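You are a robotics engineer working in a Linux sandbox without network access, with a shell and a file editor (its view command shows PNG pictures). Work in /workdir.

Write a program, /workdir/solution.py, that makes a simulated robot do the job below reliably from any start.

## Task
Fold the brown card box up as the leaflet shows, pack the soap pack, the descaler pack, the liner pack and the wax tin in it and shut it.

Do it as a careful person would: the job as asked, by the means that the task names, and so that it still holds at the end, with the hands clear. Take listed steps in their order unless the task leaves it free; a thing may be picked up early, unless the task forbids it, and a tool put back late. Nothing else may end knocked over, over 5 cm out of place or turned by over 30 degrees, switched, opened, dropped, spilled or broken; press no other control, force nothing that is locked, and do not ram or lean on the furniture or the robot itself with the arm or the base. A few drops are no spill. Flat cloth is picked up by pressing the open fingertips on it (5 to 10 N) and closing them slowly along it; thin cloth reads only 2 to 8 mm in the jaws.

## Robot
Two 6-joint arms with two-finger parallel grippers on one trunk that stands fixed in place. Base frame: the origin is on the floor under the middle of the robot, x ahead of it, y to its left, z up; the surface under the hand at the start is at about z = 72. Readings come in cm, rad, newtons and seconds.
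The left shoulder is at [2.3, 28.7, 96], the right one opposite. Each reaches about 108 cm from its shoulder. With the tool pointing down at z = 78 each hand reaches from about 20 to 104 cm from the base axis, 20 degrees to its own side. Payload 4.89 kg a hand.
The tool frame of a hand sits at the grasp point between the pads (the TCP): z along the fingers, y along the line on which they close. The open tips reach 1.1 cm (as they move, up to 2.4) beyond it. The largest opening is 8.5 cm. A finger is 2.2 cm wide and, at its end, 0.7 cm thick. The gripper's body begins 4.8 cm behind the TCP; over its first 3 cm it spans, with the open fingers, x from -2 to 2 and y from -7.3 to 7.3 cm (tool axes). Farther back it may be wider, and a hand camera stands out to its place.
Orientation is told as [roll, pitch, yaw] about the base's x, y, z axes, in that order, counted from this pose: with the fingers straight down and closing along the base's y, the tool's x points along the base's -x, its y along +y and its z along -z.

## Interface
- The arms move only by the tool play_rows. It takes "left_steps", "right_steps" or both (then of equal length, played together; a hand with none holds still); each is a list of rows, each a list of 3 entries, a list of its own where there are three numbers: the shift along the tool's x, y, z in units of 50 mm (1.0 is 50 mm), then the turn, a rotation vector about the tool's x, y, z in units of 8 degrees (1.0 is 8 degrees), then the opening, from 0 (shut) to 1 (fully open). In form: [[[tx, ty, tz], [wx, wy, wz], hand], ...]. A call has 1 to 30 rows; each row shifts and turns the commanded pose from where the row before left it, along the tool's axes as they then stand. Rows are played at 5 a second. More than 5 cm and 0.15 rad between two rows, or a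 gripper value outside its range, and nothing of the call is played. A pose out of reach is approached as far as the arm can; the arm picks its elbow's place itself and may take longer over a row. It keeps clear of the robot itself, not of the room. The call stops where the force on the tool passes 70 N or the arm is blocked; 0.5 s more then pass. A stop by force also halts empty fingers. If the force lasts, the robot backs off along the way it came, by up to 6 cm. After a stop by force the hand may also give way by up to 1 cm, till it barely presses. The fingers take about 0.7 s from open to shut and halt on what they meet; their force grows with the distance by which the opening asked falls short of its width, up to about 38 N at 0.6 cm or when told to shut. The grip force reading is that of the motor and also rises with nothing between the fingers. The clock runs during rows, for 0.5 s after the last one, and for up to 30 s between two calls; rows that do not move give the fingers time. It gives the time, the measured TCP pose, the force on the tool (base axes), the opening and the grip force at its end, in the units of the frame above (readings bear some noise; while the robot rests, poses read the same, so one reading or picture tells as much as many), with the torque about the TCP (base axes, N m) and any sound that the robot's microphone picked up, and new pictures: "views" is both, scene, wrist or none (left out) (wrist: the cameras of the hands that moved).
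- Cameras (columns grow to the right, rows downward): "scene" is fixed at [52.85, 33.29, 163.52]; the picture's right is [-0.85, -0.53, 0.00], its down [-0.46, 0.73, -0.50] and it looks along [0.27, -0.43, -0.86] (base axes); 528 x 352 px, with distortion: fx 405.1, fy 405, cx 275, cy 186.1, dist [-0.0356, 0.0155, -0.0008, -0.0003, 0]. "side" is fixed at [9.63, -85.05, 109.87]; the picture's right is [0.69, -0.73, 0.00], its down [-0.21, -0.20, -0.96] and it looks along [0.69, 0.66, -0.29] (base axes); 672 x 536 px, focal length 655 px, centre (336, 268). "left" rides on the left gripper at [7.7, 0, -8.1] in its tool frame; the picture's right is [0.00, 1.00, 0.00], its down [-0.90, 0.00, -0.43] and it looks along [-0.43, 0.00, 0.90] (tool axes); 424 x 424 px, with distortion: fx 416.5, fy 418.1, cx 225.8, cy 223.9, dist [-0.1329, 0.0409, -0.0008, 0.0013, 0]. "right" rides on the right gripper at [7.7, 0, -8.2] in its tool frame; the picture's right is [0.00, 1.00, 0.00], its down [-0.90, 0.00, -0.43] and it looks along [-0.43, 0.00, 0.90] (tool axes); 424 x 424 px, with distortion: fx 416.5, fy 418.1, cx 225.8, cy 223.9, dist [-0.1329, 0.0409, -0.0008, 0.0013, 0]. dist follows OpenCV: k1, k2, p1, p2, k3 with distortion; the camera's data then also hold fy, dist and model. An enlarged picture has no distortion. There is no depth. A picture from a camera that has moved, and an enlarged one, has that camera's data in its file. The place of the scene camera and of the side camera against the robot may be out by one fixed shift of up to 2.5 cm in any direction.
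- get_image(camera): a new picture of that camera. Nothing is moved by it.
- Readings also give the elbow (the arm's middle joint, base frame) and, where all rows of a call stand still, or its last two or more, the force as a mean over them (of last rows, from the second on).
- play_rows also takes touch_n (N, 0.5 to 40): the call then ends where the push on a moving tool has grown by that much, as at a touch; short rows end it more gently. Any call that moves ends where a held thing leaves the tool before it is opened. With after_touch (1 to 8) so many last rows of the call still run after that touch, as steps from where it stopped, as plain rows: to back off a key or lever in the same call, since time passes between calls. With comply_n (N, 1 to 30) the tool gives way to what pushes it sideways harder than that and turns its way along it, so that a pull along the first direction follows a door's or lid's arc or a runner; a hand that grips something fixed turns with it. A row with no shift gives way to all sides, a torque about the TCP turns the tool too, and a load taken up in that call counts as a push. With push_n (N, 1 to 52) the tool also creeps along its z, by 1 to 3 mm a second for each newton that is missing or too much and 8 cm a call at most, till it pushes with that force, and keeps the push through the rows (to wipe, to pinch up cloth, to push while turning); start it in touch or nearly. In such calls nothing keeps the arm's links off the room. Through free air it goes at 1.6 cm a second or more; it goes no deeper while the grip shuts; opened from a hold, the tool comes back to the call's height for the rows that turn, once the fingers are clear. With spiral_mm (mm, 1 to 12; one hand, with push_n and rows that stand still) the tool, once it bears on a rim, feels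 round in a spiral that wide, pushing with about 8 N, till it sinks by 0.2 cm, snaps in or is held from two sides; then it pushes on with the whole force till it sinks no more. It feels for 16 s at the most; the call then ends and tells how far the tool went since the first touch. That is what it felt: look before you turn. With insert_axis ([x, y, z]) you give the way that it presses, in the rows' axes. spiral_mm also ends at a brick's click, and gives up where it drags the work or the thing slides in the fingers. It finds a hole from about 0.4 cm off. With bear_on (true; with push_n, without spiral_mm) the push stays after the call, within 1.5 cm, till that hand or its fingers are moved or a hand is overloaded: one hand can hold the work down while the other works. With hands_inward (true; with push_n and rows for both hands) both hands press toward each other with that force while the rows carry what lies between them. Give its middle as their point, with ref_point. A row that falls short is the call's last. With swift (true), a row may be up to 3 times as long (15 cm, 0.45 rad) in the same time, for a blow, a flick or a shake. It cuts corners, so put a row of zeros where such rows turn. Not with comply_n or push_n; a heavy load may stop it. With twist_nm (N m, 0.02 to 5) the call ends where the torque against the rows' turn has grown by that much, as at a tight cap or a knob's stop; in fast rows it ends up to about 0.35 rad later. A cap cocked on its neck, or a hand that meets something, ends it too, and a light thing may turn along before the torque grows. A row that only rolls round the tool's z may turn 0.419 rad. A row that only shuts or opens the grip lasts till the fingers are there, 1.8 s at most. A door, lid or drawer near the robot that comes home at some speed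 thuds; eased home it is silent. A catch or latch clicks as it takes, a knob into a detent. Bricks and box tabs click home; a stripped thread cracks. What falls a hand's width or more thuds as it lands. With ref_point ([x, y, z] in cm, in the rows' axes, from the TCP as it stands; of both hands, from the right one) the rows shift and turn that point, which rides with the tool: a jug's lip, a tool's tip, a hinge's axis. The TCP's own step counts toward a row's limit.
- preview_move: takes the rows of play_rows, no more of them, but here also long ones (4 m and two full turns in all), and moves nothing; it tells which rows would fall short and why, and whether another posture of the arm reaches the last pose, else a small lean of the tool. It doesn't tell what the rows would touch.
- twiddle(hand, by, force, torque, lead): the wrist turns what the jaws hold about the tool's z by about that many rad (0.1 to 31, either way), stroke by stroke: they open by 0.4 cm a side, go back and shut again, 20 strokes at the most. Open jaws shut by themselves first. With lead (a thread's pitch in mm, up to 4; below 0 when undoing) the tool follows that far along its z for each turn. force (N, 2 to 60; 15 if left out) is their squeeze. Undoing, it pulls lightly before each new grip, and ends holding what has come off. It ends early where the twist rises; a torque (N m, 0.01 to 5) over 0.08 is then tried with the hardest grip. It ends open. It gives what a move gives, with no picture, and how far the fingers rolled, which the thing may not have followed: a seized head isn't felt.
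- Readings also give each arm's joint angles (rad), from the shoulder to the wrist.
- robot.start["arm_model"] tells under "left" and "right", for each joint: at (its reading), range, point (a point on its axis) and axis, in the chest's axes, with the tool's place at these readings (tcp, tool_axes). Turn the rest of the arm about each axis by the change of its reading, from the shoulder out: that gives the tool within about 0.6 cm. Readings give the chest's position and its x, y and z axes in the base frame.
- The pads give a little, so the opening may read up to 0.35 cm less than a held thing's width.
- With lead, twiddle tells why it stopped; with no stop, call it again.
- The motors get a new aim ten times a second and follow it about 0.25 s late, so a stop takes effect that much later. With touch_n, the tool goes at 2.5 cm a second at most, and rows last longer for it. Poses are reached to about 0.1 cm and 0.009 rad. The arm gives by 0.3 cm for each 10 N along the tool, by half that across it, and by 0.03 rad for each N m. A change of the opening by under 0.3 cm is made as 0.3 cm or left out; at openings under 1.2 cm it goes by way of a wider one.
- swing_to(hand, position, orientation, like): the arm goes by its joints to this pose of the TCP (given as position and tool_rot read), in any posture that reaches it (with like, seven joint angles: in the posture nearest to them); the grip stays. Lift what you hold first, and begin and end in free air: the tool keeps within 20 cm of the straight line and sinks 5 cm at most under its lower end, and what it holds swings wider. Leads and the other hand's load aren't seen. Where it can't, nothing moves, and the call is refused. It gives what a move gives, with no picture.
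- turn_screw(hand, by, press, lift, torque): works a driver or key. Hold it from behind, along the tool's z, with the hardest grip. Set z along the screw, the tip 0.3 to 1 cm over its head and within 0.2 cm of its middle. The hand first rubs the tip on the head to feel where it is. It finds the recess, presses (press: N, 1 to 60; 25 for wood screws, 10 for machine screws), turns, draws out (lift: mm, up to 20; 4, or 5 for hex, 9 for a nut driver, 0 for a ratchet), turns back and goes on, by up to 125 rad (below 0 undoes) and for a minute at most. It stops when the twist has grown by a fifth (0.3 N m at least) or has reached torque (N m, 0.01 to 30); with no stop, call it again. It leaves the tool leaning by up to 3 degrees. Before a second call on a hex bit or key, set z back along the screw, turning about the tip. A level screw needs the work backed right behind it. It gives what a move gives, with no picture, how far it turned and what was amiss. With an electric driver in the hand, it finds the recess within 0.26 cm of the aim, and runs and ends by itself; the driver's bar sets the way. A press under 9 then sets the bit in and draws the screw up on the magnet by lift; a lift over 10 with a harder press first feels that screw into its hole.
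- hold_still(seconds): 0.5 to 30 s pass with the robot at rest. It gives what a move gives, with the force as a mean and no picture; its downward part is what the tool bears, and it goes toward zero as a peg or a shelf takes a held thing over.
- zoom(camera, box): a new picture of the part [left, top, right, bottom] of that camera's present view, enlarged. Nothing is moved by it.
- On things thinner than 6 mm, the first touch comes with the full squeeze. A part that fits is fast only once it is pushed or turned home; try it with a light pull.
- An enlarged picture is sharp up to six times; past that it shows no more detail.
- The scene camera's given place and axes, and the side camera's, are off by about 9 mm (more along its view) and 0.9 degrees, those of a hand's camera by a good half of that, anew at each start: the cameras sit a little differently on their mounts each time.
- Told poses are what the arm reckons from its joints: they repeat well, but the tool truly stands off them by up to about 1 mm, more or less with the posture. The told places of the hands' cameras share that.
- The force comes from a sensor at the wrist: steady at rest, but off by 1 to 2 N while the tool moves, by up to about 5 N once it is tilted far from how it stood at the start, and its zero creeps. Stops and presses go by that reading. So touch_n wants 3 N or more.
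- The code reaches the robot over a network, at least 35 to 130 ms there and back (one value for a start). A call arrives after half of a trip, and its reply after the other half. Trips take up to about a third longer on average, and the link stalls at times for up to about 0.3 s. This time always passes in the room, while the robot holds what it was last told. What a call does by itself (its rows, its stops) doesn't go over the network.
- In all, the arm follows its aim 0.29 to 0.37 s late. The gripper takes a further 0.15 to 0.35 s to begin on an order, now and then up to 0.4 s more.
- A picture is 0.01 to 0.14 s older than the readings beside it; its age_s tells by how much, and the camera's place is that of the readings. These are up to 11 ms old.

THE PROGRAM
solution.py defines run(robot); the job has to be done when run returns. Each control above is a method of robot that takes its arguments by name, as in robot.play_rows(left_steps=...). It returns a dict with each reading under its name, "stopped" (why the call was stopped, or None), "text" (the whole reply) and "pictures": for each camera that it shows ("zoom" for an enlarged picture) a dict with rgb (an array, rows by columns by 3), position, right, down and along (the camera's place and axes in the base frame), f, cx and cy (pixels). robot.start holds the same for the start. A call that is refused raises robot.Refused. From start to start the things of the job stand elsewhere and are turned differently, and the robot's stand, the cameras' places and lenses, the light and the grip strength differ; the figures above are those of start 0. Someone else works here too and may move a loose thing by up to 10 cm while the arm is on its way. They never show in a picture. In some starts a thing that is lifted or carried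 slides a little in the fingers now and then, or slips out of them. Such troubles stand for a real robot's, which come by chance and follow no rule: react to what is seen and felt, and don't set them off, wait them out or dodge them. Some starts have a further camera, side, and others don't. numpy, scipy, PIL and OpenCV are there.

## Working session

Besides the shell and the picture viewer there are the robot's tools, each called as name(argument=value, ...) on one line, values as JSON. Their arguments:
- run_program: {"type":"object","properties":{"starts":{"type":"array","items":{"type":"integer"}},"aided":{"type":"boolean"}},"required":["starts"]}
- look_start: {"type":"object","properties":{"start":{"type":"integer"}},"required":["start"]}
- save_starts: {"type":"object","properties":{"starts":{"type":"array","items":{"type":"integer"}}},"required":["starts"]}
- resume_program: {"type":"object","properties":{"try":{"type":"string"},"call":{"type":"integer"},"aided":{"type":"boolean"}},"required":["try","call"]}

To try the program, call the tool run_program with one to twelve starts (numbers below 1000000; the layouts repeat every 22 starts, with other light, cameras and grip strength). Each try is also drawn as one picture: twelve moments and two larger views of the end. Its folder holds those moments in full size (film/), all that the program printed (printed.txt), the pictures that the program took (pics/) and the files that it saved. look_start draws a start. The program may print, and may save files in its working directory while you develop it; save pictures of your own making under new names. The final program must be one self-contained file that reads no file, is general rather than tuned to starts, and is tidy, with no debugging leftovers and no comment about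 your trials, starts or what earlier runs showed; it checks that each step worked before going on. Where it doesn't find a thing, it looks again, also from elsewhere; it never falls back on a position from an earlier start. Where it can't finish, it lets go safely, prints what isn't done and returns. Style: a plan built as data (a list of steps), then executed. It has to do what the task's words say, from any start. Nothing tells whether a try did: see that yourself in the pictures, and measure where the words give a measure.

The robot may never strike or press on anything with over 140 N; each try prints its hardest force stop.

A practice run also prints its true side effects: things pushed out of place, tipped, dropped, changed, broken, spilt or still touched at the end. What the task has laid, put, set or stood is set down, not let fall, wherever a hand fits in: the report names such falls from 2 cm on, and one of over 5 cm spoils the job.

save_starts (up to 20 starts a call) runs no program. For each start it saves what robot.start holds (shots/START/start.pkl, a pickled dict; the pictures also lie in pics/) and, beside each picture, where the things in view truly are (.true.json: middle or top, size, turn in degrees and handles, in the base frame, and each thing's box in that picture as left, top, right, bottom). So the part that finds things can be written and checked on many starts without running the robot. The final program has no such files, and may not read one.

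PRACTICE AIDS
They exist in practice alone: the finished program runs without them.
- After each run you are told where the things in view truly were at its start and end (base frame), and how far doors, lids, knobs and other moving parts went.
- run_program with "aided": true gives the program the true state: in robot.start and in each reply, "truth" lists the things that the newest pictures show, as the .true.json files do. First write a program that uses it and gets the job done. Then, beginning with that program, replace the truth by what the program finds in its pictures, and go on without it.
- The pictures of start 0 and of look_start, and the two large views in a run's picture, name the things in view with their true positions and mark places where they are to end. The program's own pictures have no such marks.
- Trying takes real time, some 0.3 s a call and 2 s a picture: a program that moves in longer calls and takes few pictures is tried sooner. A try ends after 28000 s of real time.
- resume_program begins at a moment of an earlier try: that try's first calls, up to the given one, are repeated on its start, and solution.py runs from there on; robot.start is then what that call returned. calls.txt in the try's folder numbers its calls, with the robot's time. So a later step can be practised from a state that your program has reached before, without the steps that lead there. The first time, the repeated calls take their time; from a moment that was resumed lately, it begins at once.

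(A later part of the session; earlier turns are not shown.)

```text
  [278] located desc err=[ 0.   0.  -0.4] at [-11.  -24.9   0.9]
  [282] take desc err=[-0.1 -0.  -0.6] at [-11.3 -24.7   1. ] left tilt 0 w 4.2
  [289] DROP desc D=3.5 from [-1.3 -4.9  6. ] gap 3.93
pack the descaler pack: test drop
  [305] after review desc err=[ 0.  -0.3 -0.9] at [-2.  -5.1  1.2] tilt 0 est 43 z 0.0
  [309] take desc err=[-0.1 -0.3  0.1] at [-2.1 -5.1  1.3] left tilt 0 w 6.6
  [314] located desc err=[ 0.1 -0.2 -0.6] at [-17.3 -19.2   0.9]
  [318] take desc err=[ 0.1 -0.  -0.4] at [-17.4 -19.1   1. ] left tilt 0 w 4.2
  [334] take soap err=[-0.   0.1 -0.3] at [  6.3 -31.    1. ] right tilt 0 w 4.5
  [341] DROP soap D=3.5 from [ 3.4 -4.8  5.9] gap 4.23
pack the soap pack: test drop
  [357] after review soap err=[ 0.1 -0.2 -0.6] at [ 4.2 -3.9  1.3] tilt 0 est 0 z 0.0
  [357] take soap err=[ 0.1 -0.2 -0.6] at [ 4.2 -3.9  1.3] False
  [361] take line err=[ 0.   0.1 -0.6] at [-25.8 -27.5   1. ] left tilt 0 w 4.4
  [368] DROP line D=3.5 from [-4.9 -2.9  6. ] gap 4.11
pack the liner pack: test drop
  [384] after review line err=[ 0.1 -0.2 -1. ] at [-5.2 -3.   1.3] tilt 0 est 38 z 0.4
  [384] take line err=[ 0.1 -0.2 -1. ] at [-5.2 -3.   1.3] False
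shut the lid: the lid does not stay shut
end 443 calls 3615 s sim 1116.8

start 65: the program ran to its end; ended at 820 s after 337 calls; force stops 0; side effects: descaler pack was let fall 4 cm into its place; picture: runs/052_start65/film.png
truly, at the start (base frame, cm): brown card box middle [61.6, -32.6, 72.1], turned 84.0 degrees; soap pack middle [75.6, -8.1, 73.0], turned -140.0 degrees; brown card box inside top [61.5, -32.6, 72.3], turned 84.0 degrees; descaler pack middle [68.2, 4.9, 72.9], turned -147.0 degrees; liner pack middle [87.9, -9.6, 73.0], turned 62.0 degrees; wax tin middle [86.1, -19.4, 72.9], turned 55.0 degrees; brown card box left side middle [60.5, -43.7, 72.1], turned to -0.0 degrees (shut 90.0, open 0.0); brown card box left front ear middle [71.4, -44.8, 72.1], turned to -0.0 degrees (shut 90.0, open 0.0); brown card box front wall middle [72.5, -33.7, 72.1], turned to -0.0 degrees (shut 90.0, open 0.0); brown card box left back ear middle [49.7, -42.5, 72.1], turned to 0.0 degrees (shut 90.0, open 0.0); brown card box wall top middle [75.2, -34.0, 72.1], turned to 0.0 degrees (shut 90.0, open 0.0); brown card box inner wall middle [78.0, -34.3, 72.1], turned to 0.0 degrees (shut 90.0, open 0.0); brown card box back wall middle [50.8, -31.5, 72.1], turned to -0.0 degrees (shut 90.0, open 0.0); lift rod middle [73.4, 24.7, 82.8], turned -90.0 degrees; brown card box right side middle [62.8, -21.5, 72.1], turned to -0.0 degrees (shut 90.0, open 0.0); brown card box right front ear middle [73.7, -22.7, 72.1], turned to -0.0 degrees (shut 90.0, open 0.0)
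truly, at the end (base frame, cm): brown card box middle [59.6, -20.3, 72.1], turned -179.0 degrees; soap pack middle [79.0, -4.9, 73.0], turned 147.0 degrees; brown card box inside top [59.6, -20.5, 72.3], turned -179.0 degrees; descaler pack middle [61.1, -14.4, 74.4], turned -173.0 degrees; liner pack middle [87.9, -9.6, 73.0], turned 62.0 degrees; wax tin middle [56.5, -24.4, 73.3], turned -149.0 degrees
truly, parts that move: brown card box left side turns from 90 (shut) to 0 (open) degrees: -0 at the start, -0 to 158.5 on the way, 88.6 at the end; brown card box left front ear turns from 90 (shut) to 0 (open) degrees: -0 at the start, -69.8 to 141.1 on the way, 89.8 at the end; brown card box front wall turns from 90 (shut) to 0 (open) degrees: -0 at the start, -0.1 to 92.2 on the way, 89.5 at the end; brown card box left back ear turns from 90 (shut) to 0 (open) degrees: 0 at the start, -69.7 to 172 on the way, 92.8 at the end; brown card box wall top turns from 90 (shut) to 0 (open) degrees: 0 at the start, -0.1 to 80.7 on the way, 79.1 at the end; brown card box inner wall turns from 90 (shut) to 0 (open) degrees: 0 at the start, 0 to 147.5 on the way, 99.9 at the end; brown card box back wall turns from 90 (shut) to 0 (open) degrees: -0 at the start, -0.6 to 0.1 on the way, 0 at the end; brown card box right side turns from 90 (shut) to 0 (open) degrees: -0 at the start, -0 to 159.4 on the way, 88.6 at the end
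  [22] take desc err=[ 0.1  0.1 -0.5] at [37.9 -2.7  1. ] right tilt 0 w 4.2
  [27] located desc err=[-0.   0.1 -0.6] at [38.  -3.6  0.9]
  [31] take soap err=[-0.   0.1  0. ] at [ 25.9 -11.2   1. ] left tilt 0 w 4.5
  [36] located soap err=[ 0.  -0.   0.3] at [ 29.3 -14.5   1. ]
  [228] located wax  err=[0.1 0.1 0. ] at [-31.9   3.6   0.9]
  [232] take wax  err=[0.1 0.  0. ] at [-31.9   3.5   0.9] right tilt 0 w 5.4
  [239] DROP wax  D=1.5 from [-6.8  1.4  6. ] gap 5.15
pack the wax tin: test drop
  [255] after review wax  err=[0.  0.1 0. ] at [-4.7  1.7  3. ] tilt 96 est 80 z 0.7
  [259] take wax  err=[-0.1  0.1  0. ] at [-4.8  1.7  3. ] right tilt 0 w 5.4
  [265] located wax  err=[-0.   0.1  0. ] at [-21.7   4.8   1. ]
  [269] take wax  err=[-0.1  0.   0. ] at [-21.7   4.7   1. ] right tilt 0 w 5.4
  [284] take desc err=[0.1 0.  0.4] at [ -9.9 -25.2   1. ] right tilt 0 w 4.2
  [291] DROP desc D=1.5 from [-1.4 -6.9  5.9] gap 3.94
pack the descaler pack: test drop
  [307] after review desc err=[-0.1 -0.1 -1.2] at [-1.7 -5.9  2.4] tilt 90 est 79 z 1.0
  [307] take desc err=[-0.1 -0.1 -1.2] at [-1.7 -5.9  2.4] False
  [307] take desc err=[-0.1 -0.1 -1.2] at [-1.7 -5.9  2.4] False
  [307] take desc err=[-0.1 -0.1 -1.2] at [-1.7 -5.9  2.4] False
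pack the descaler pack: no hand reaches the descaler pack
  [322] after review desc err=[-0.1 -0.  -0.7] at [-1.7 -5.9  2.4] tilt 90 est 82 z 0.9
  [322] take desc err=[-0.1 -0.  -0.7] at [-1.7 -5.9  2.4] False
  [322] take desc err=[-0.1 -0.  -0.7] at [-1.7 -5.9  2.4] False
  [322] take desc err=[-0.1 -0.  -0.7] at [-1.7 -5.9  2.4] False
pack the descaler pack: no hand reaches the descaler pack
  [337] after review desc err=[-0.  -0.1 -0.7] at [-1.7 -6.   2.4] tilt 90 est 75 z 1.1
  [337] take desc err=[-0.  -0.1 -0.7] at [-1.7 -6.   2.4] False
  [337] take desc err=[-0.  -0.1 -0.7] at [-1.7 -6.   2.4] False
  [337] take desc err=[-0.  -0.1 -0.7] at [-1.7 -6.   2.4] False
pack the descaler pack: no hand reaches the descaler pack
GAVE UP
end 337 calls 2688 s sim 819.7

start 69: the program ran to its end; ended at 936 s after 406 calls; force stops 0; side effects: none; picture: runs/052_start69/film.png
truly, at the start (base frame, cm): brown card box middle [77.5, -35.2, 72.1], turned 77.0 degrees; soap pack middle [62.6, -4.1, 73.0], turned -155.0 degrees; brown card box inside top [77.3, -35.2, 72.3], turned 77.0 degrees; descaler pack middle [61.6, 13.8, 72.9], turned 161.0 degrees; liner pack middle [74.3, -2.6, 73.0], turned -65.0 degrees; wax tin middle [92.4, -9.7, 72.9], turned -175.0 degrees; lift rod middle [73.4, 34.7, 82.8], turned -90.0 degrees; brown card box left back ear middle [64.4, -43.5, 72.1], turned to 0.0 degrees (shut 90.0, open 0.0); brown card box back wall middle [66.9, -32.7, 72.1], turned to -0.0 degrees (shut 90.0, open 0.0); rod stand middle [73.3, 34.5, 75.0], turned -90.0 degrees; brown card box left lid wing middle [54.2, -40.0, 72.1], turned to 0.0 degrees (shut 90.0, open 0.0); brown card box lid middle [56.9, -30.3, 72.1], turned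 to 0.0 degrees (shut 90.0, open 0.0); brown card box left side middle [74.9, -46.1, 72.1], turned to 0.0 degrees (shut 90.0, open 0.0); brown card box right back ear middle [69.6, -21.9, 72.1], turned to 0.0 degrees (shut 90.0, open 0.0); yellow tray middle [54.6, 37.0, 73.4], turned -90.0 degrees; brown card box right lid wing middle [58.9, -20.4, 72.1], turned to 0.0 degrees (shut 90.0, open 0.0)
truly, at the end (base frame, cm): brown card box middle [49.8, -2.5, 72.1], turned -137.0 degrees; soap pack middle [66.9, 5.0, 73.0], turned 149.0 degrees; brown card box inside top [50.0, -2.6, 72.3], turned -137.0 degrees; descaler pack middle [47.2, 0.7, 74.4], turned -135.0 degrees; liner pack middle [74.3, -2.6, 73.0], turned -65.0 degrees; wax tin middle [51.1, -7.8, 73.3], turned 119.0 degrees; brown card box wall top middle [44.3, 3.4, 77.1], turned to 79.5 degrees (shut 90.0, open 0.0)
truly, parts that move: brown card box left back ear turns from 90 (shut) to 0 (open) degrees: 0 at the start, -45.2 to 172 on the way, 92.4 at the end; brown card box back wall turns from 90 (shut) to 0 (open) degrees: -0 at the start, -0.2 to 0.1 on the way, 0 at the end; brown card box left lid wing turns from 90 (shut) to 0 (open) degrees: 0 at the start, 0 to 172 on the way, 100.3 at the end; brown card box lid turns from 90 (shut) to 0 (open) degrees: 0 at the start, -0.1 to 0.2 on the way, -0 at the end; brown card box left side turns from 90 (shut) to 0 (open) degrees: 0 at the start, 0 to 151.9 on the way, 88.7 at the end; brown card box right back ear turns from 90 (shut) to 0 (open) degrees: 0 at the start, -73 to 172 on the way, 91.7 at the end; brown card box right lid wing turns from 90 (shut) to 0 (open) degrees: 0 at the start, 0 to 172 on the way, 100.4 at the end;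 brown card box right side turns from 90 (shut) to 0 (open) degrees: 0 at the start, 0 to 159.4 on the way, 88.7 at the end
  [22] take soap err=[0.1 0.  0.1] at [26.8 22.   1. ] left tilt 0 w 4.5
  [27] located soap err=[ 0.2 -0.  -0.3] at [36.6 19.8  1. ]
  [221] located wax  err=[0.2 0.  0. ] at [-28.1  -3.7   0.9]
  [225] take wax  err=[0.2 0.1 0. ] at [-28.1  -3.6   1. ] right tilt 0 w 5.4
  [230] located wax  err=[0.2 0.  0. ] at [-27.2  -4.2   0.9]
  [234] take wax  err=[0.2 0.  0. ] at [-27.2  -4.2   0.9] right tilt 0 w 5.4
  [241] DROP wax  D=0.6 from [-7.7 -0.7  6. ] gap 5.12
pack the wax tin: test drop
  [257] after review wax  err=[0.6 0.1 0. ] at [-7.  -0.2  2.9] tilt 80 est 85 z 0.5
  [261] take wax  err=[0.6 0.  0. ] at [-7.  -0.3  2.9] right tilt 0 w 5.4
  [267] located wax  err=[0.2 0.1 0. ] at [-19.7   9.6   0.9]
  [271] take wax  err=[0. 0. 0.] at [-19.7   9.6   1. ] right tilt 0 w 5.4
  [287] take desc err=[0.1 0.  0.3] at [ -3.8 -36.6   1. ] right tilt 0 w 4.2
  [294] DROP desc D=1.5 from [-1.8 -6.8  5.9] gap 3.88
pack the descaler pack: test drop
  [310] after review desc err=[ 0.1 -0.1  0.6] at [-1.5 -5.7  2.4] tilt 90 est 77 z 0.9
  [314] take desc err=[-0.  -0.1  0.6] at [-1.6 -5.7  2.4] left tilt 0 w 6.6
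pack the descaler pack: the descaler pack is not seen
  [359] after review desc err=[-0.2  0.3 -0. ] at [-0.1  4.2  2.4] tilt 90 est 0 z 2.0
pack the descaler pack: the descaler pack is not seen
  [390] after review desc err=[-0.2  0.3 -0. ] at [0.3 4.3 2.4] tilt 90 est 0 z 2.0
pack the descaler pack: the descaler pack is not seen
GAVE UP
end 406 calls 2923 s sim 935.9

start 73: the program ran to its end; ended at 1215 s after 520 calls; force stops 0; side effects: rb tabs was dropped, not set down; descaler pack was let fall 6 cm into its place; picture: runs/052_start73/film.png
truly, at the start (base frame, cm): brown card box middle [74.9, -20.8, 72.1], turned -165.0 degrees; soap pack middle [87.9, 10.9, 73.0], turned -12.0 degrees; brown card box inside top [74.9, -21.0, 72.3], turned -165.0 degrees; descaler pack middle [76.8, 19.5, 72.9], turned -178.0 degrees; liner pack middle [100.6, 3.0, 73.0], turned 65.0 degrees; wax tin middle [104.9, -18.5, 72.9], turned -113.0 degrees; yellow tray middle [69.6, 42.0, 73.4], turned -90.0 degrees; brown card box right side middle [64.1, -23.6, 72.1], turned to 0.0 degrees (shut 90.0, open 0.0); brown card box right front ear middle [61.3, -13.0, 72.1], turned to -0.0 degrees (shut 90.0, open 0.0); lift rod middle [88.4, 39.7, 82.8], turned -90.0 degrees; brown card box right back ear middle [66.9, -34.1, 72.1], turned to 0.0 degrees (shut 90.0, open 0.0); brown card box inner wall middle [70.7, -4.9, 72.1], turned to 0.0 degrees (shut 90.0, open 0.0); brown card box front wall middle [72.1, -10.3, 72.1], turned to -0.0 degrees (shut 90.0, open 0.0); rod stand middle [88.3, 39.5, 75.0], turned -90.0 degrees; brown card box wall top middle [71.4, -7.6, 72.1], turned to -0.0 degrees (shut 90.0, open 0.0); brown card box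 back wall middle [77.6, -31.3, 72.1], turned to -0.0 degrees (shut 90.0, open 0.0)
truly, at the end (base frame, cm): brown card box middle [72.2, -10.5, 72.1], turned -179.0 degrees; soap pack middle [69.0, -7.7, 73.3], turned 91.0 degrees; brown card box inside top [72.2, -10.6, 72.3], turned -179.0 degrees; descaler pack middle [76.2, -6.9, 73.2], turned -179.0 degrees; liner pack middle [75.4, -7.6, 75.2], turned 91.0 degrees; wax tin middle [69.3, -14.7, 73.3], turned 54.0 degrees
truly, parts that move: brown card box right side turns from 90 (shut) to 0 (open) degrees: 0 at the start, 0 to 158.5 on the way, 88.6 at the end; brown card box right front ear turns from 90 (shut) to 0 (open) degrees: -0 at the start, -70.3 to 142.2 on the way, 89.6 at the end; brown card box right back ear turns from 90 (shut) to 0 (open) degrees: 0 at the start, -70.2 to 172 on the way, 89.3 at the end; brown card box inner wall turns from 90 (shut) to 0 (open) degrees: 0 at the start, 0 to 145.6 on the way, 100.2 at the end; brown card box front wall turns from 90 (shut) to 0 (open) degrees: -0 at the start, -0.1 to 92.3 on the way, 89.5 at the end; brown card box wall top turns from 90 (shut) to 0 (open) degrees: -0 at the start, -0 to 80.4 on the way, 78.8 at the end; brown card box back wall turns from 90 (shut) to 0 (open) degrees: -0 at the start, -0.3 to 90.6 on the way, 86.9 at the end; brown card box left side turns from 90 (shut) to 0 (open) degrees: 0 at the start, 0 to 157.3 on the way, 88.6 at the end
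ed one
  [248] take wax  err=[ 0.1 -0.1  0. ] at [ -9.9 -24.5   1. ] left tilt 0 w 5.4
  [255] DROP wax  D=0.6 from [-0.8 -7.8  5.9] gap 5.12
pack the wax tin: test drop
  [271] after review wax  err=[-0.1 -0.1  0. ] at [ -0.6 -17.4   0.9] tilt 180 est 0 z 0.0
  [275] take wax  err=[-0.  -0.1  0. ] at [ -0.5 -17.3   1. ] left tilt 0 w 5.4
  [280] located wax  err=[-0.1 -0.2  0. ] at [ 10.4 -26.    1. ]
  [284] take wax  err=[-0.1 -0.1  0. ] at [ 10.4 -25.9   1. ] left tilt 0 w 5.4
  [299] take desc err=[ 0.  -0.1  0. ] at [ -5.3 -30.1   1. ] left tilt 0 w 4.2
pack the descaler pack: stopped in row 5 (left hand): the held thing left the tool; the commanded pose is now the measured one
  [320] take desc err=[-0.  -0.1  0.2] at [ -5.3 -29.1   1. ] left tilt 0 w 4.2
  [327] DROP desc D=0.6 from [-4.1 -7.7  5.9] gap 3.92
pack the descaler pack: test drop
  [343] after review desc err=[-0.1 -0.1  0.4] at [-4.1 -3.7  1.2] tilt 180 est 0 z 0.0
  [343] take desc err=[-0.1 -0.1  0.4] at [-4.1 -3.7  1.2] False
  [347] take soap err=[ 0.1 -0.1  0.6] at [-16.2 -21.3   1. ] left tilt 0 w 4.5
  [354] DROP soap D=-1.0 from [ 1.6 -9.4  6. ] gap 4.23
pack the soap pack: test drop
  [370] after review soap err=[-0.2 -0.1  1.3] at [  2.4 -13.1   3.4] tilt 90 est 89 z 0.2
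  [374] take soap err=[-0.  -0.  53.3] at [  2.6 -13.    3.4] left tilt 0 w 4.5
  [380] located soap err=[-0.1 -0.2 -0.4] at [ 12.5 -26.9   1. ]
  [384] take soap err=[-0.  -0.1 -0.1] at [ 12.5 -26.8   1. ] left tilt 0 w 4.5
  [399] take line err=[-0.  -0.2 -0. ] at [-28.9 -13.2   1. ] left tilt 32 w 7.0
  [404] located line err=[ 0.  -0.2  0.7] at [-15.4 -19.6   1. ]
  [408] take line err=[-0.  -0.2  0.5] at [-15.3 -19.5   1. ] left tilt 0 w 4.4
pack the liner pack: stopped in row 5 (left hand): the held thing left the tool; the commanded pose is now the measured one
  [429] take line err=[-0.  -0.2 -0.6] at [-15.1 -16.8   1. ] left tilt 0 w 4.4
  [434] located line err=[-0.  -0.1  0.4] at [ 10.6 -26.    1. ]
  [438] take line err=[ 0.  -0.2  0.1] at [ 10.6 -26.    1. ] left tilt 0 w 4.4
  [445] DROP line D=2.5 from [-2.  -5.8  6. ] gap 4.37
pack the liner pack: test drop
  [462] after review line err=[-0.2  0.  -0.1] at [-2.2 -5.5  5. ] tilt 32 est 29 z 2.7
  [466] take line err=[-0.1  0.1 -0.1] at [-2.1 -5.4  5. ] left tilt 0 w 4.4
  [471] located line err=[-0.  -0.1 -0.1] at [ 10.8 -26.1   1. ]
  [475] take line err=[ 0.1  0.  -0.3] at [ 10.9 -25.9   1. ] left tilt 0 w 4.4
end 520 calls 3655 s sim 1214.8

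start 77: the program ran to its end; ended at 1046 s after 427 calls; force stops 0; side effects: liner pack was let fall 3 cm into its place; picture: runs/052_start77/film.png
truly, at the start (base frame, cm): brown card box middle [74.8, -16.8, 72.1], turned -157.0 degrees; soap pack middle [70.5, 25.4, 73.0], turned 55.0 degrees; brown card box inside top [74.9, -17.0, 72.3], turned -157.0 degrees; descaler pack middle [67.8, 13.6, 72.9], turned -48.0 degrees; liner pack middle [84.5, 13.4, 73.0], turned 71.0 degrees; wax tin middle [94.6, 10.3, 72.9], turned -114.0 degrees; lift rod middle [78.4, 39.7, 82.8], turned -90.0 degrees; brown card box right back ear middle [68.8, -31.1, 72.1], turned to 0.0 degrees (shut 90.0, open 0.0); brown card box back wall middle [79.0, -26.9, 72.1], turned to -0.0 degrees (shut 90.0, open 0.0); brown card box right side middle [64.5, -21.1, 72.1], turned to 0.0 degrees (shut 90.0, open 0.0); brown card box right lid wing middle [73.8, -40.6, 72.1], turned to 0.0 degrees (shut 90.0, open 0.0); brown card box lid middle [83.0, -36.4, 72.1], turned to 0.0 degrees (shut 90.0, open 0.0); yellow tray middle [59.6, 42.0, 73.4], turned -90.0 degrees; rod stand middle [78.3, 39.5, 75.0], turned -90.0 degrees; brown card box left back ear middle [89.2, -22.5, 72.1], turned to 0.0 degrees (shut 90.0, open 0.0); brown card box right front ear middle [60.3, -11.0, 72.1], turned to -0.0 degrees (shut 90.0, open 0.0)
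truly, at the end (base frame, cm): brown card box middle [62.0, -20.3, 72.1], turned -178.0 degrees; soap pack middle [58.7, -17.3, 73.3], turned -88.0 degrees; brown card box inside top [62.0, -20.4, 72.3], turned -178.0 degrees; descaler pack middle [65.4, -23.6, 73.2], turned 2.0 degrees; liner pack middle [66.6, -15.0, 75.8], turned -74.0 degrees; wax tin middle [58.9, -24.2, 73.3], turned 154.0 degrees; brown card box wall top middle [61.7, -12.2, 77.1], turned to 79.5 degrees (shut 90.0, open 0.0); brown card box left front ear middle [67.4, -11.9, 74.7], turned to 89.7 degrees (shut 90.0, open 0.0); brown card box inner wall middle [61.7, -12.6, 74.8], turned to 99.6 degrees (shut 90.0, open 0.0); brown card box front wall middle [61.6, -11.8, 74.6], turned to 89.5 degrees (shut 90.0, open 0.0); brown card box left side middle [70.7, -19.9, 74.6], turned to 88.6 degrees (shut 90.0, open 0.0); brown card box right front ear middle [55.9, -12.4, 74.7], turned to 89.7 degrees (shut 90.0, open 0.0); brown card box left back ear middle [68.3, -27.9, 74.7], turned to 93.2 degrees (shut 90.0, open 0.0); brown card box right side middle [53.3, -20.6, 74.6], turned to 88.6 degrees (shut 90.0, open 0.0); brown card box right back ear middle [56.4, -28.4, 74.7], turned to 92.7 degrees (shut 90.0, open 0.0); brown card box back wall middle [62.4, -31.1, 72.2], turned to 0.0 degrees (shut 90.0, open 0.0)
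truly, parts that move: brown card box right back ear turns from 90 (shut) to 0 (open) degrees: 0 at the start, -71.6 to 172 on the way, 92.7 at the end; brown card box back wall turns from 90 (shut) to 0 (open) degrees: -0 at the start, -0.5 to 0.1 on the way, 0 at the end; brown card box right side turns from 90 (shut) to 0 (open) degrees: 0 at the start, 0 to 159.3 on the way, 88.6 at the end; brown card box right lid wing turns from 90 (shut) to 0 (open) degrees: 0 at the start, 0 to 172 on the way, 100.4 at the end; brown card box lid turns from 90 (shut) to 0 (open) degrees: 0 at the start, -0.1 to 0.2 on the way, -0.1 at the end; brown card box left back ear turns from 90 (shut) to 0 (open) degrees: 0 at the start, -71.6 to 172 on the way, 93.2 at the end; brown card box right front ear turns from 90 (shut) to 0 (open) degrees: -0 at the start, -71.7 to 142.3 on the way, 89.7 at the end; brown card box front wall turns from 90 (shut) to 0 (open) degrees: -0 at the start, -0.1 to 92.1 on the way, 89.5 at the end
  [211] take wax  err=[0.4 0.1 0. ] at [-33.7 -29.8   0.9] left tilt 42 w 5.4
  [216] located wax  err=[ 0.1 -0.1  0. ] at [-21.6 -22.9   0.9]
  [220] take wax  err=[ 0.2 -0.1  0. ] at [-21.5 -22.8   0.9] left tilt 0 w 5.4
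  [227] DROP wax  D=0.6 from [-0.8 -7.7  5.9] gap 5.11
pack the wax tin: test drop
  [243] after review wax  err=[ 0.1 -0.   0. ] at [-0.8 -2.8  1.2] tilt 180 est 0 z 0.0
  [247] take wax  err=[ 0.1 -0.3  0. ] at [-0.7 -2.7  1.3] left tilt 0 w 5.4
  [262] take desc err=[-0.1  0.1 -0. ] at [ -7.1 -34.    1. ] right tilt 0 w 4.2
  [269] DROP desc D=-1.0 from [-4.4 -9.3  5.9] gap 3.88
pack the descaler pack: test drop
  [285] after review desc err=[-0.2  0.   1.1] at [ -6.  -10.7   2.1] tilt 90 est 86 z 0.9
  [289] take desc err=[-0.   0.   0.1] at [ -5.8 -10.7   2.1] left tilt 0 w 6.6
  [295] located desc err=[ 0.  -0.1  0.1] at [-10.3 -23.8   0.9]
  [299] take desc err=[ 0.1 -0.1  0.5] at [-10.3 -23.8   1. ] left tilt 0 w 4.2
  [315] take soap err=[0.2 0.  0.5] at [-10.1 -45.6   1. ] left tilt 0 w 4.5
  [322] DROP soap D=3.5 from [ 2.6 -4.8  5.9] gap 4.24
pack the soap pack: test drop
  [338] after review soap err=[ 0.2 -0.1  0.2] at [ 1.9 -4.   1.3] tilt 0 est 0 z 0.0
  [342] located soap err=[ 0.2 -0.1 -0.3] at [ 1.9 -4.   1.3]
  [346] take soap err=[-0.  -0.1 -0.3] at [ 1.7 -4.   1.3] left tilt 0 w 4.5
  [361] take line err=[0.1 0.1 1. ] at [-23.7 -33.3   1. ] left tilt 0 w 4.4
  [368] DROP line D=2.5 from [-4.5 -5.9  6. ] gap 4.31
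pack the liner pack: test drop
  [385] after review line err=[ 0.   0.1 -0.5] at [-4.8 -5.3  3.8] tilt 56 est 54 z 0.3
pack the liner pack: the fingers met something beside the liner pack
  [404] after review line err=[-0.1  0.2 -2.7] at [-4.8 -5.2  3.8] tilt 56 est 55 z 0.6
pack the liner pack: the fingers met something beside the liner pack
  [423] after review line err=[ 0.   0.2 -1.3] at [-4.8 -5.3  3.8] tilt 56 est 55 z 0.6
pack the liner pack: the fingers met something beside the liner pack
GAVE UP
end 427 calls 3258 s sim 1046.0

start 83: the program ran to its end; ended at 770 s after 313 calls; force stops 0; side effects: none; picture: runs/052_start83/film.png
truly, at the start (base frame, cm): brown card box middle [82.7, -30.2, 72.1], turned 86.0 degrees; soap pack middle [94.8, -3.5, 73.0], turned 86.0 degrees; brown card box inside top [82.5, -30.2, 72.3], turned 86.0 degrees; descaler pack middle [75.8, -10.2, 72.9], turned -101.0 degrees; liner pack middle [86.4, -3.4, 73.0], turned -74.0 degrees; wax tin middle [78.6, -1.1, 72.9], turned -89.0 degrees; brown card box left lid wing middle [60.5, -38.8, 72.1], turned to 0.0 degrees (shut 90.0, open 0.0); brown card box left back ear middle [71.1, -40.5, 72.1], turned to 0.0 degrees (shut 90.0, open 0.0); brown card box lid middle [61.5, -28.8, 72.1], turned to 0.0 degrees (shut 90.0, open 0.0); brown card box back wall middle [71.8, -29.5, 72.1], turned to -0.0 degrees (shut 90.0, open 0.0); brown card box left side middle [81.9, -41.3, 72.1], turned to 0.0 degrees (shut 90.0, open 0.0); brown card box lid flap middle [51.6, -28.1, 72.1], turned to 0.0 degrees (shut 90.0, open 0.0); yellow tray middle [64.6, 27.0, 73.4], turned -90.0 degrees; lift rod middle [83.4, 24.7, 82.8], turned -90.0 degrees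; brown card box right lid wing middle [61.9, -18.7, 72.1], turned to 0.0 degrees (shut 90.0, open 0.0); brown card box right back ear middle [72.6, -18.4, 72.1], turned to 0.0 degrees (shut 90.0, open 0.0)
truly, at the end (base frame, cm): brown card box middle [67.3, -16.7, 72.2], turned -176.0 degrees; soap pack middle [94.8, -3.5, 73.0], turned 86.0 degrees; brown card box inside top [67.3, -16.8, 72.3], turned -176.0 degrees; descaler pack middle [89.1, -52.9, 72.9], turned 172.0 degrees; liner pack middle [86.4, -3.4, 73.0], turned -74.0 degrees; wax tin middle [69.7, -8.5, 78.3], turned -49.0 degrees
truly, parts that move: brown card box left lid wing turns from 90 (shut) to 0 (open) degrees: 0 at the start, 0 to 172 on the way, 100.4 at the end; brown card box left back ear turns from 90 (shut) to 0 (open) degrees: 0 at the start, -69.2 to 172 on the way, 93 at the end; brown card box lid turns from 90 (shut) to 0 (open) degrees: 0 at the start, -0.1 to 0.1 on the way, 0 at the end; brown card box back wall turns from 90 (shut) to 0 (open) degrees: -0 at the start, -0.3 to 0.1 on the way, -0.1 at the end; brown card box left side turns from 90 (shut) to 0 (open) degrees: 0 at the start, 0 to 158.3 on the way, 88.6 at the end; brown card box lid flap turns from 90 (shut) to 0 (open) degrees: 0 at the start, 0 to 96.1 on the way, 48.3 at the end; brown card box right lid wing turns from 90 (shut) to 0 (open) degrees: 0 at the start, 0 to 172 on the way, 100.2 at the end; brown card box right back ear turns from 90 (shut) to 0 (open) degrees: 0 at the start, -70.6 to 172 on the way, 92.4 at the end
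  [22] take wax  err=[ 0.1 -0.   0. ] at [28.8  6.2  1. ] right tilt 0 w 5.4
  [27] located wax  err=[0. 0. 0.] at [35.   4.1  0.9]
  [31] take desc err=[ 0.  -0.   0.1] at [19.5  8.2  1. ] right tilt 0 w 4.2
  [36] located desc err=[-0.1 -0.1  0.3] at [-22.2  -8.    0.9]
raise the front wall and lock it over the ears: the inner wall is not folded against the front wall
  [259] take wax  err=[ 0.1 -0.1  0. ] at [-14.9 -20.8   0.9] right tilt 0 w 5.4
  [266] DROP wax  D=0.6 from [-2.9 -7.7  5.9] gap 5.28
pack the wax tin: test drop
  [283] after review wax  err=[0.2 0.  0. ] at [-2.9 -7.8  6.3] tilt 11 est 26 z 4.0
  [283] take wax  err=[0.2 0.  0. ] at [-2.9 -7.8  6.3] False
  [283] take wax  err=[0.2 0.  0. ] at [-2.9 -7.8  6.3] False
  [283] take wax  err=[0.2 0.  0. ] at [-2.9 -7.8  6.3] False
pack the wax tin: no hand reaches the wax tin
  [298] after review wax  err=[0.2 0.1 0. ] at [-2.9 -7.9  6.3] tilt 11 est 24 z 4.0
  [298] take wax  err=[0.2 0.1 0. ] at [-2.9 -7.9  6.3] False
  [298] take wax  err=[0.2 0.1 0. ] at [-2.9 -7.9  6.3] False
  [298] take wax  err=[0.2 0.1 0. ] at [-2.9 -7.9  6.3] False
pack the wax tin: no hand reaches the wax tin
  [313] after review wax  err=[0.2 0.  0. ] at [-2.9 -7.8  6.3] tilt 11 est 24 z 4.0
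  [313] take wax  err=[0.2 0.  0. ] at [-2.9 -7.8  6.3] False
  [313] take wax  err=[0.2 0.  0. ] at [-2.9 -7.8  6.3] False
  [313] take wax  err=[0.2 0.  0. ] at [-2.9 -7.8  6.3] False
pack the wax tin: no hand reaches the wax tin
GAVE UP
end 313 calls 2610 s sim 769.5
```

```bash
cd /workdir && ls && wc -l src/*.py src_051/*.py
```

```text
b.py
dev.py
devlib.py
dry.py
dry2.py
e1.py
e2.py
lay.py
lib.py
montage.py
offline.py
ops.py
pics
rect.py
runs
shots
solution.py
solution_051.py
src
src_045
src_048
src_049
src_051
start0
t_box.py
t_box2.py
t_col.py
t_conf.py
t_dims.py
t_dist.py
t_edge.py
t_fit.py
t_home.py
t_home2.py
t_inhand.py
t_inhand2.py
t_item.py
t_lay.py
t_lev.py
t_map.py
t_mc.py
t_mc2.py
t_off.py
t_reach.py
t_rod.py
t_rod2.py
t_share.py
t_tum.py
t_tum2.py
t_tum3.py
t_tum4.py
t_x.py
v
x_drop.py
x_slide.py
   103 src/a_head.py
   200 src/b_arms.py
   102 src/c_model.py
   296 src/d_eyes.py
   240 src/e_layout.py
   238 src/f_work.py
   415 src/g_steps.py
   103 src_051/a_head.py
   200 src_051/b_arms.py
   102 src_051/c_model.py
   286 src_051/d_eyes.py
   228 src_051/e_layout.py
   229 src_051/f_work.py
   414 src_051/g_steps.py
  3156 total
```

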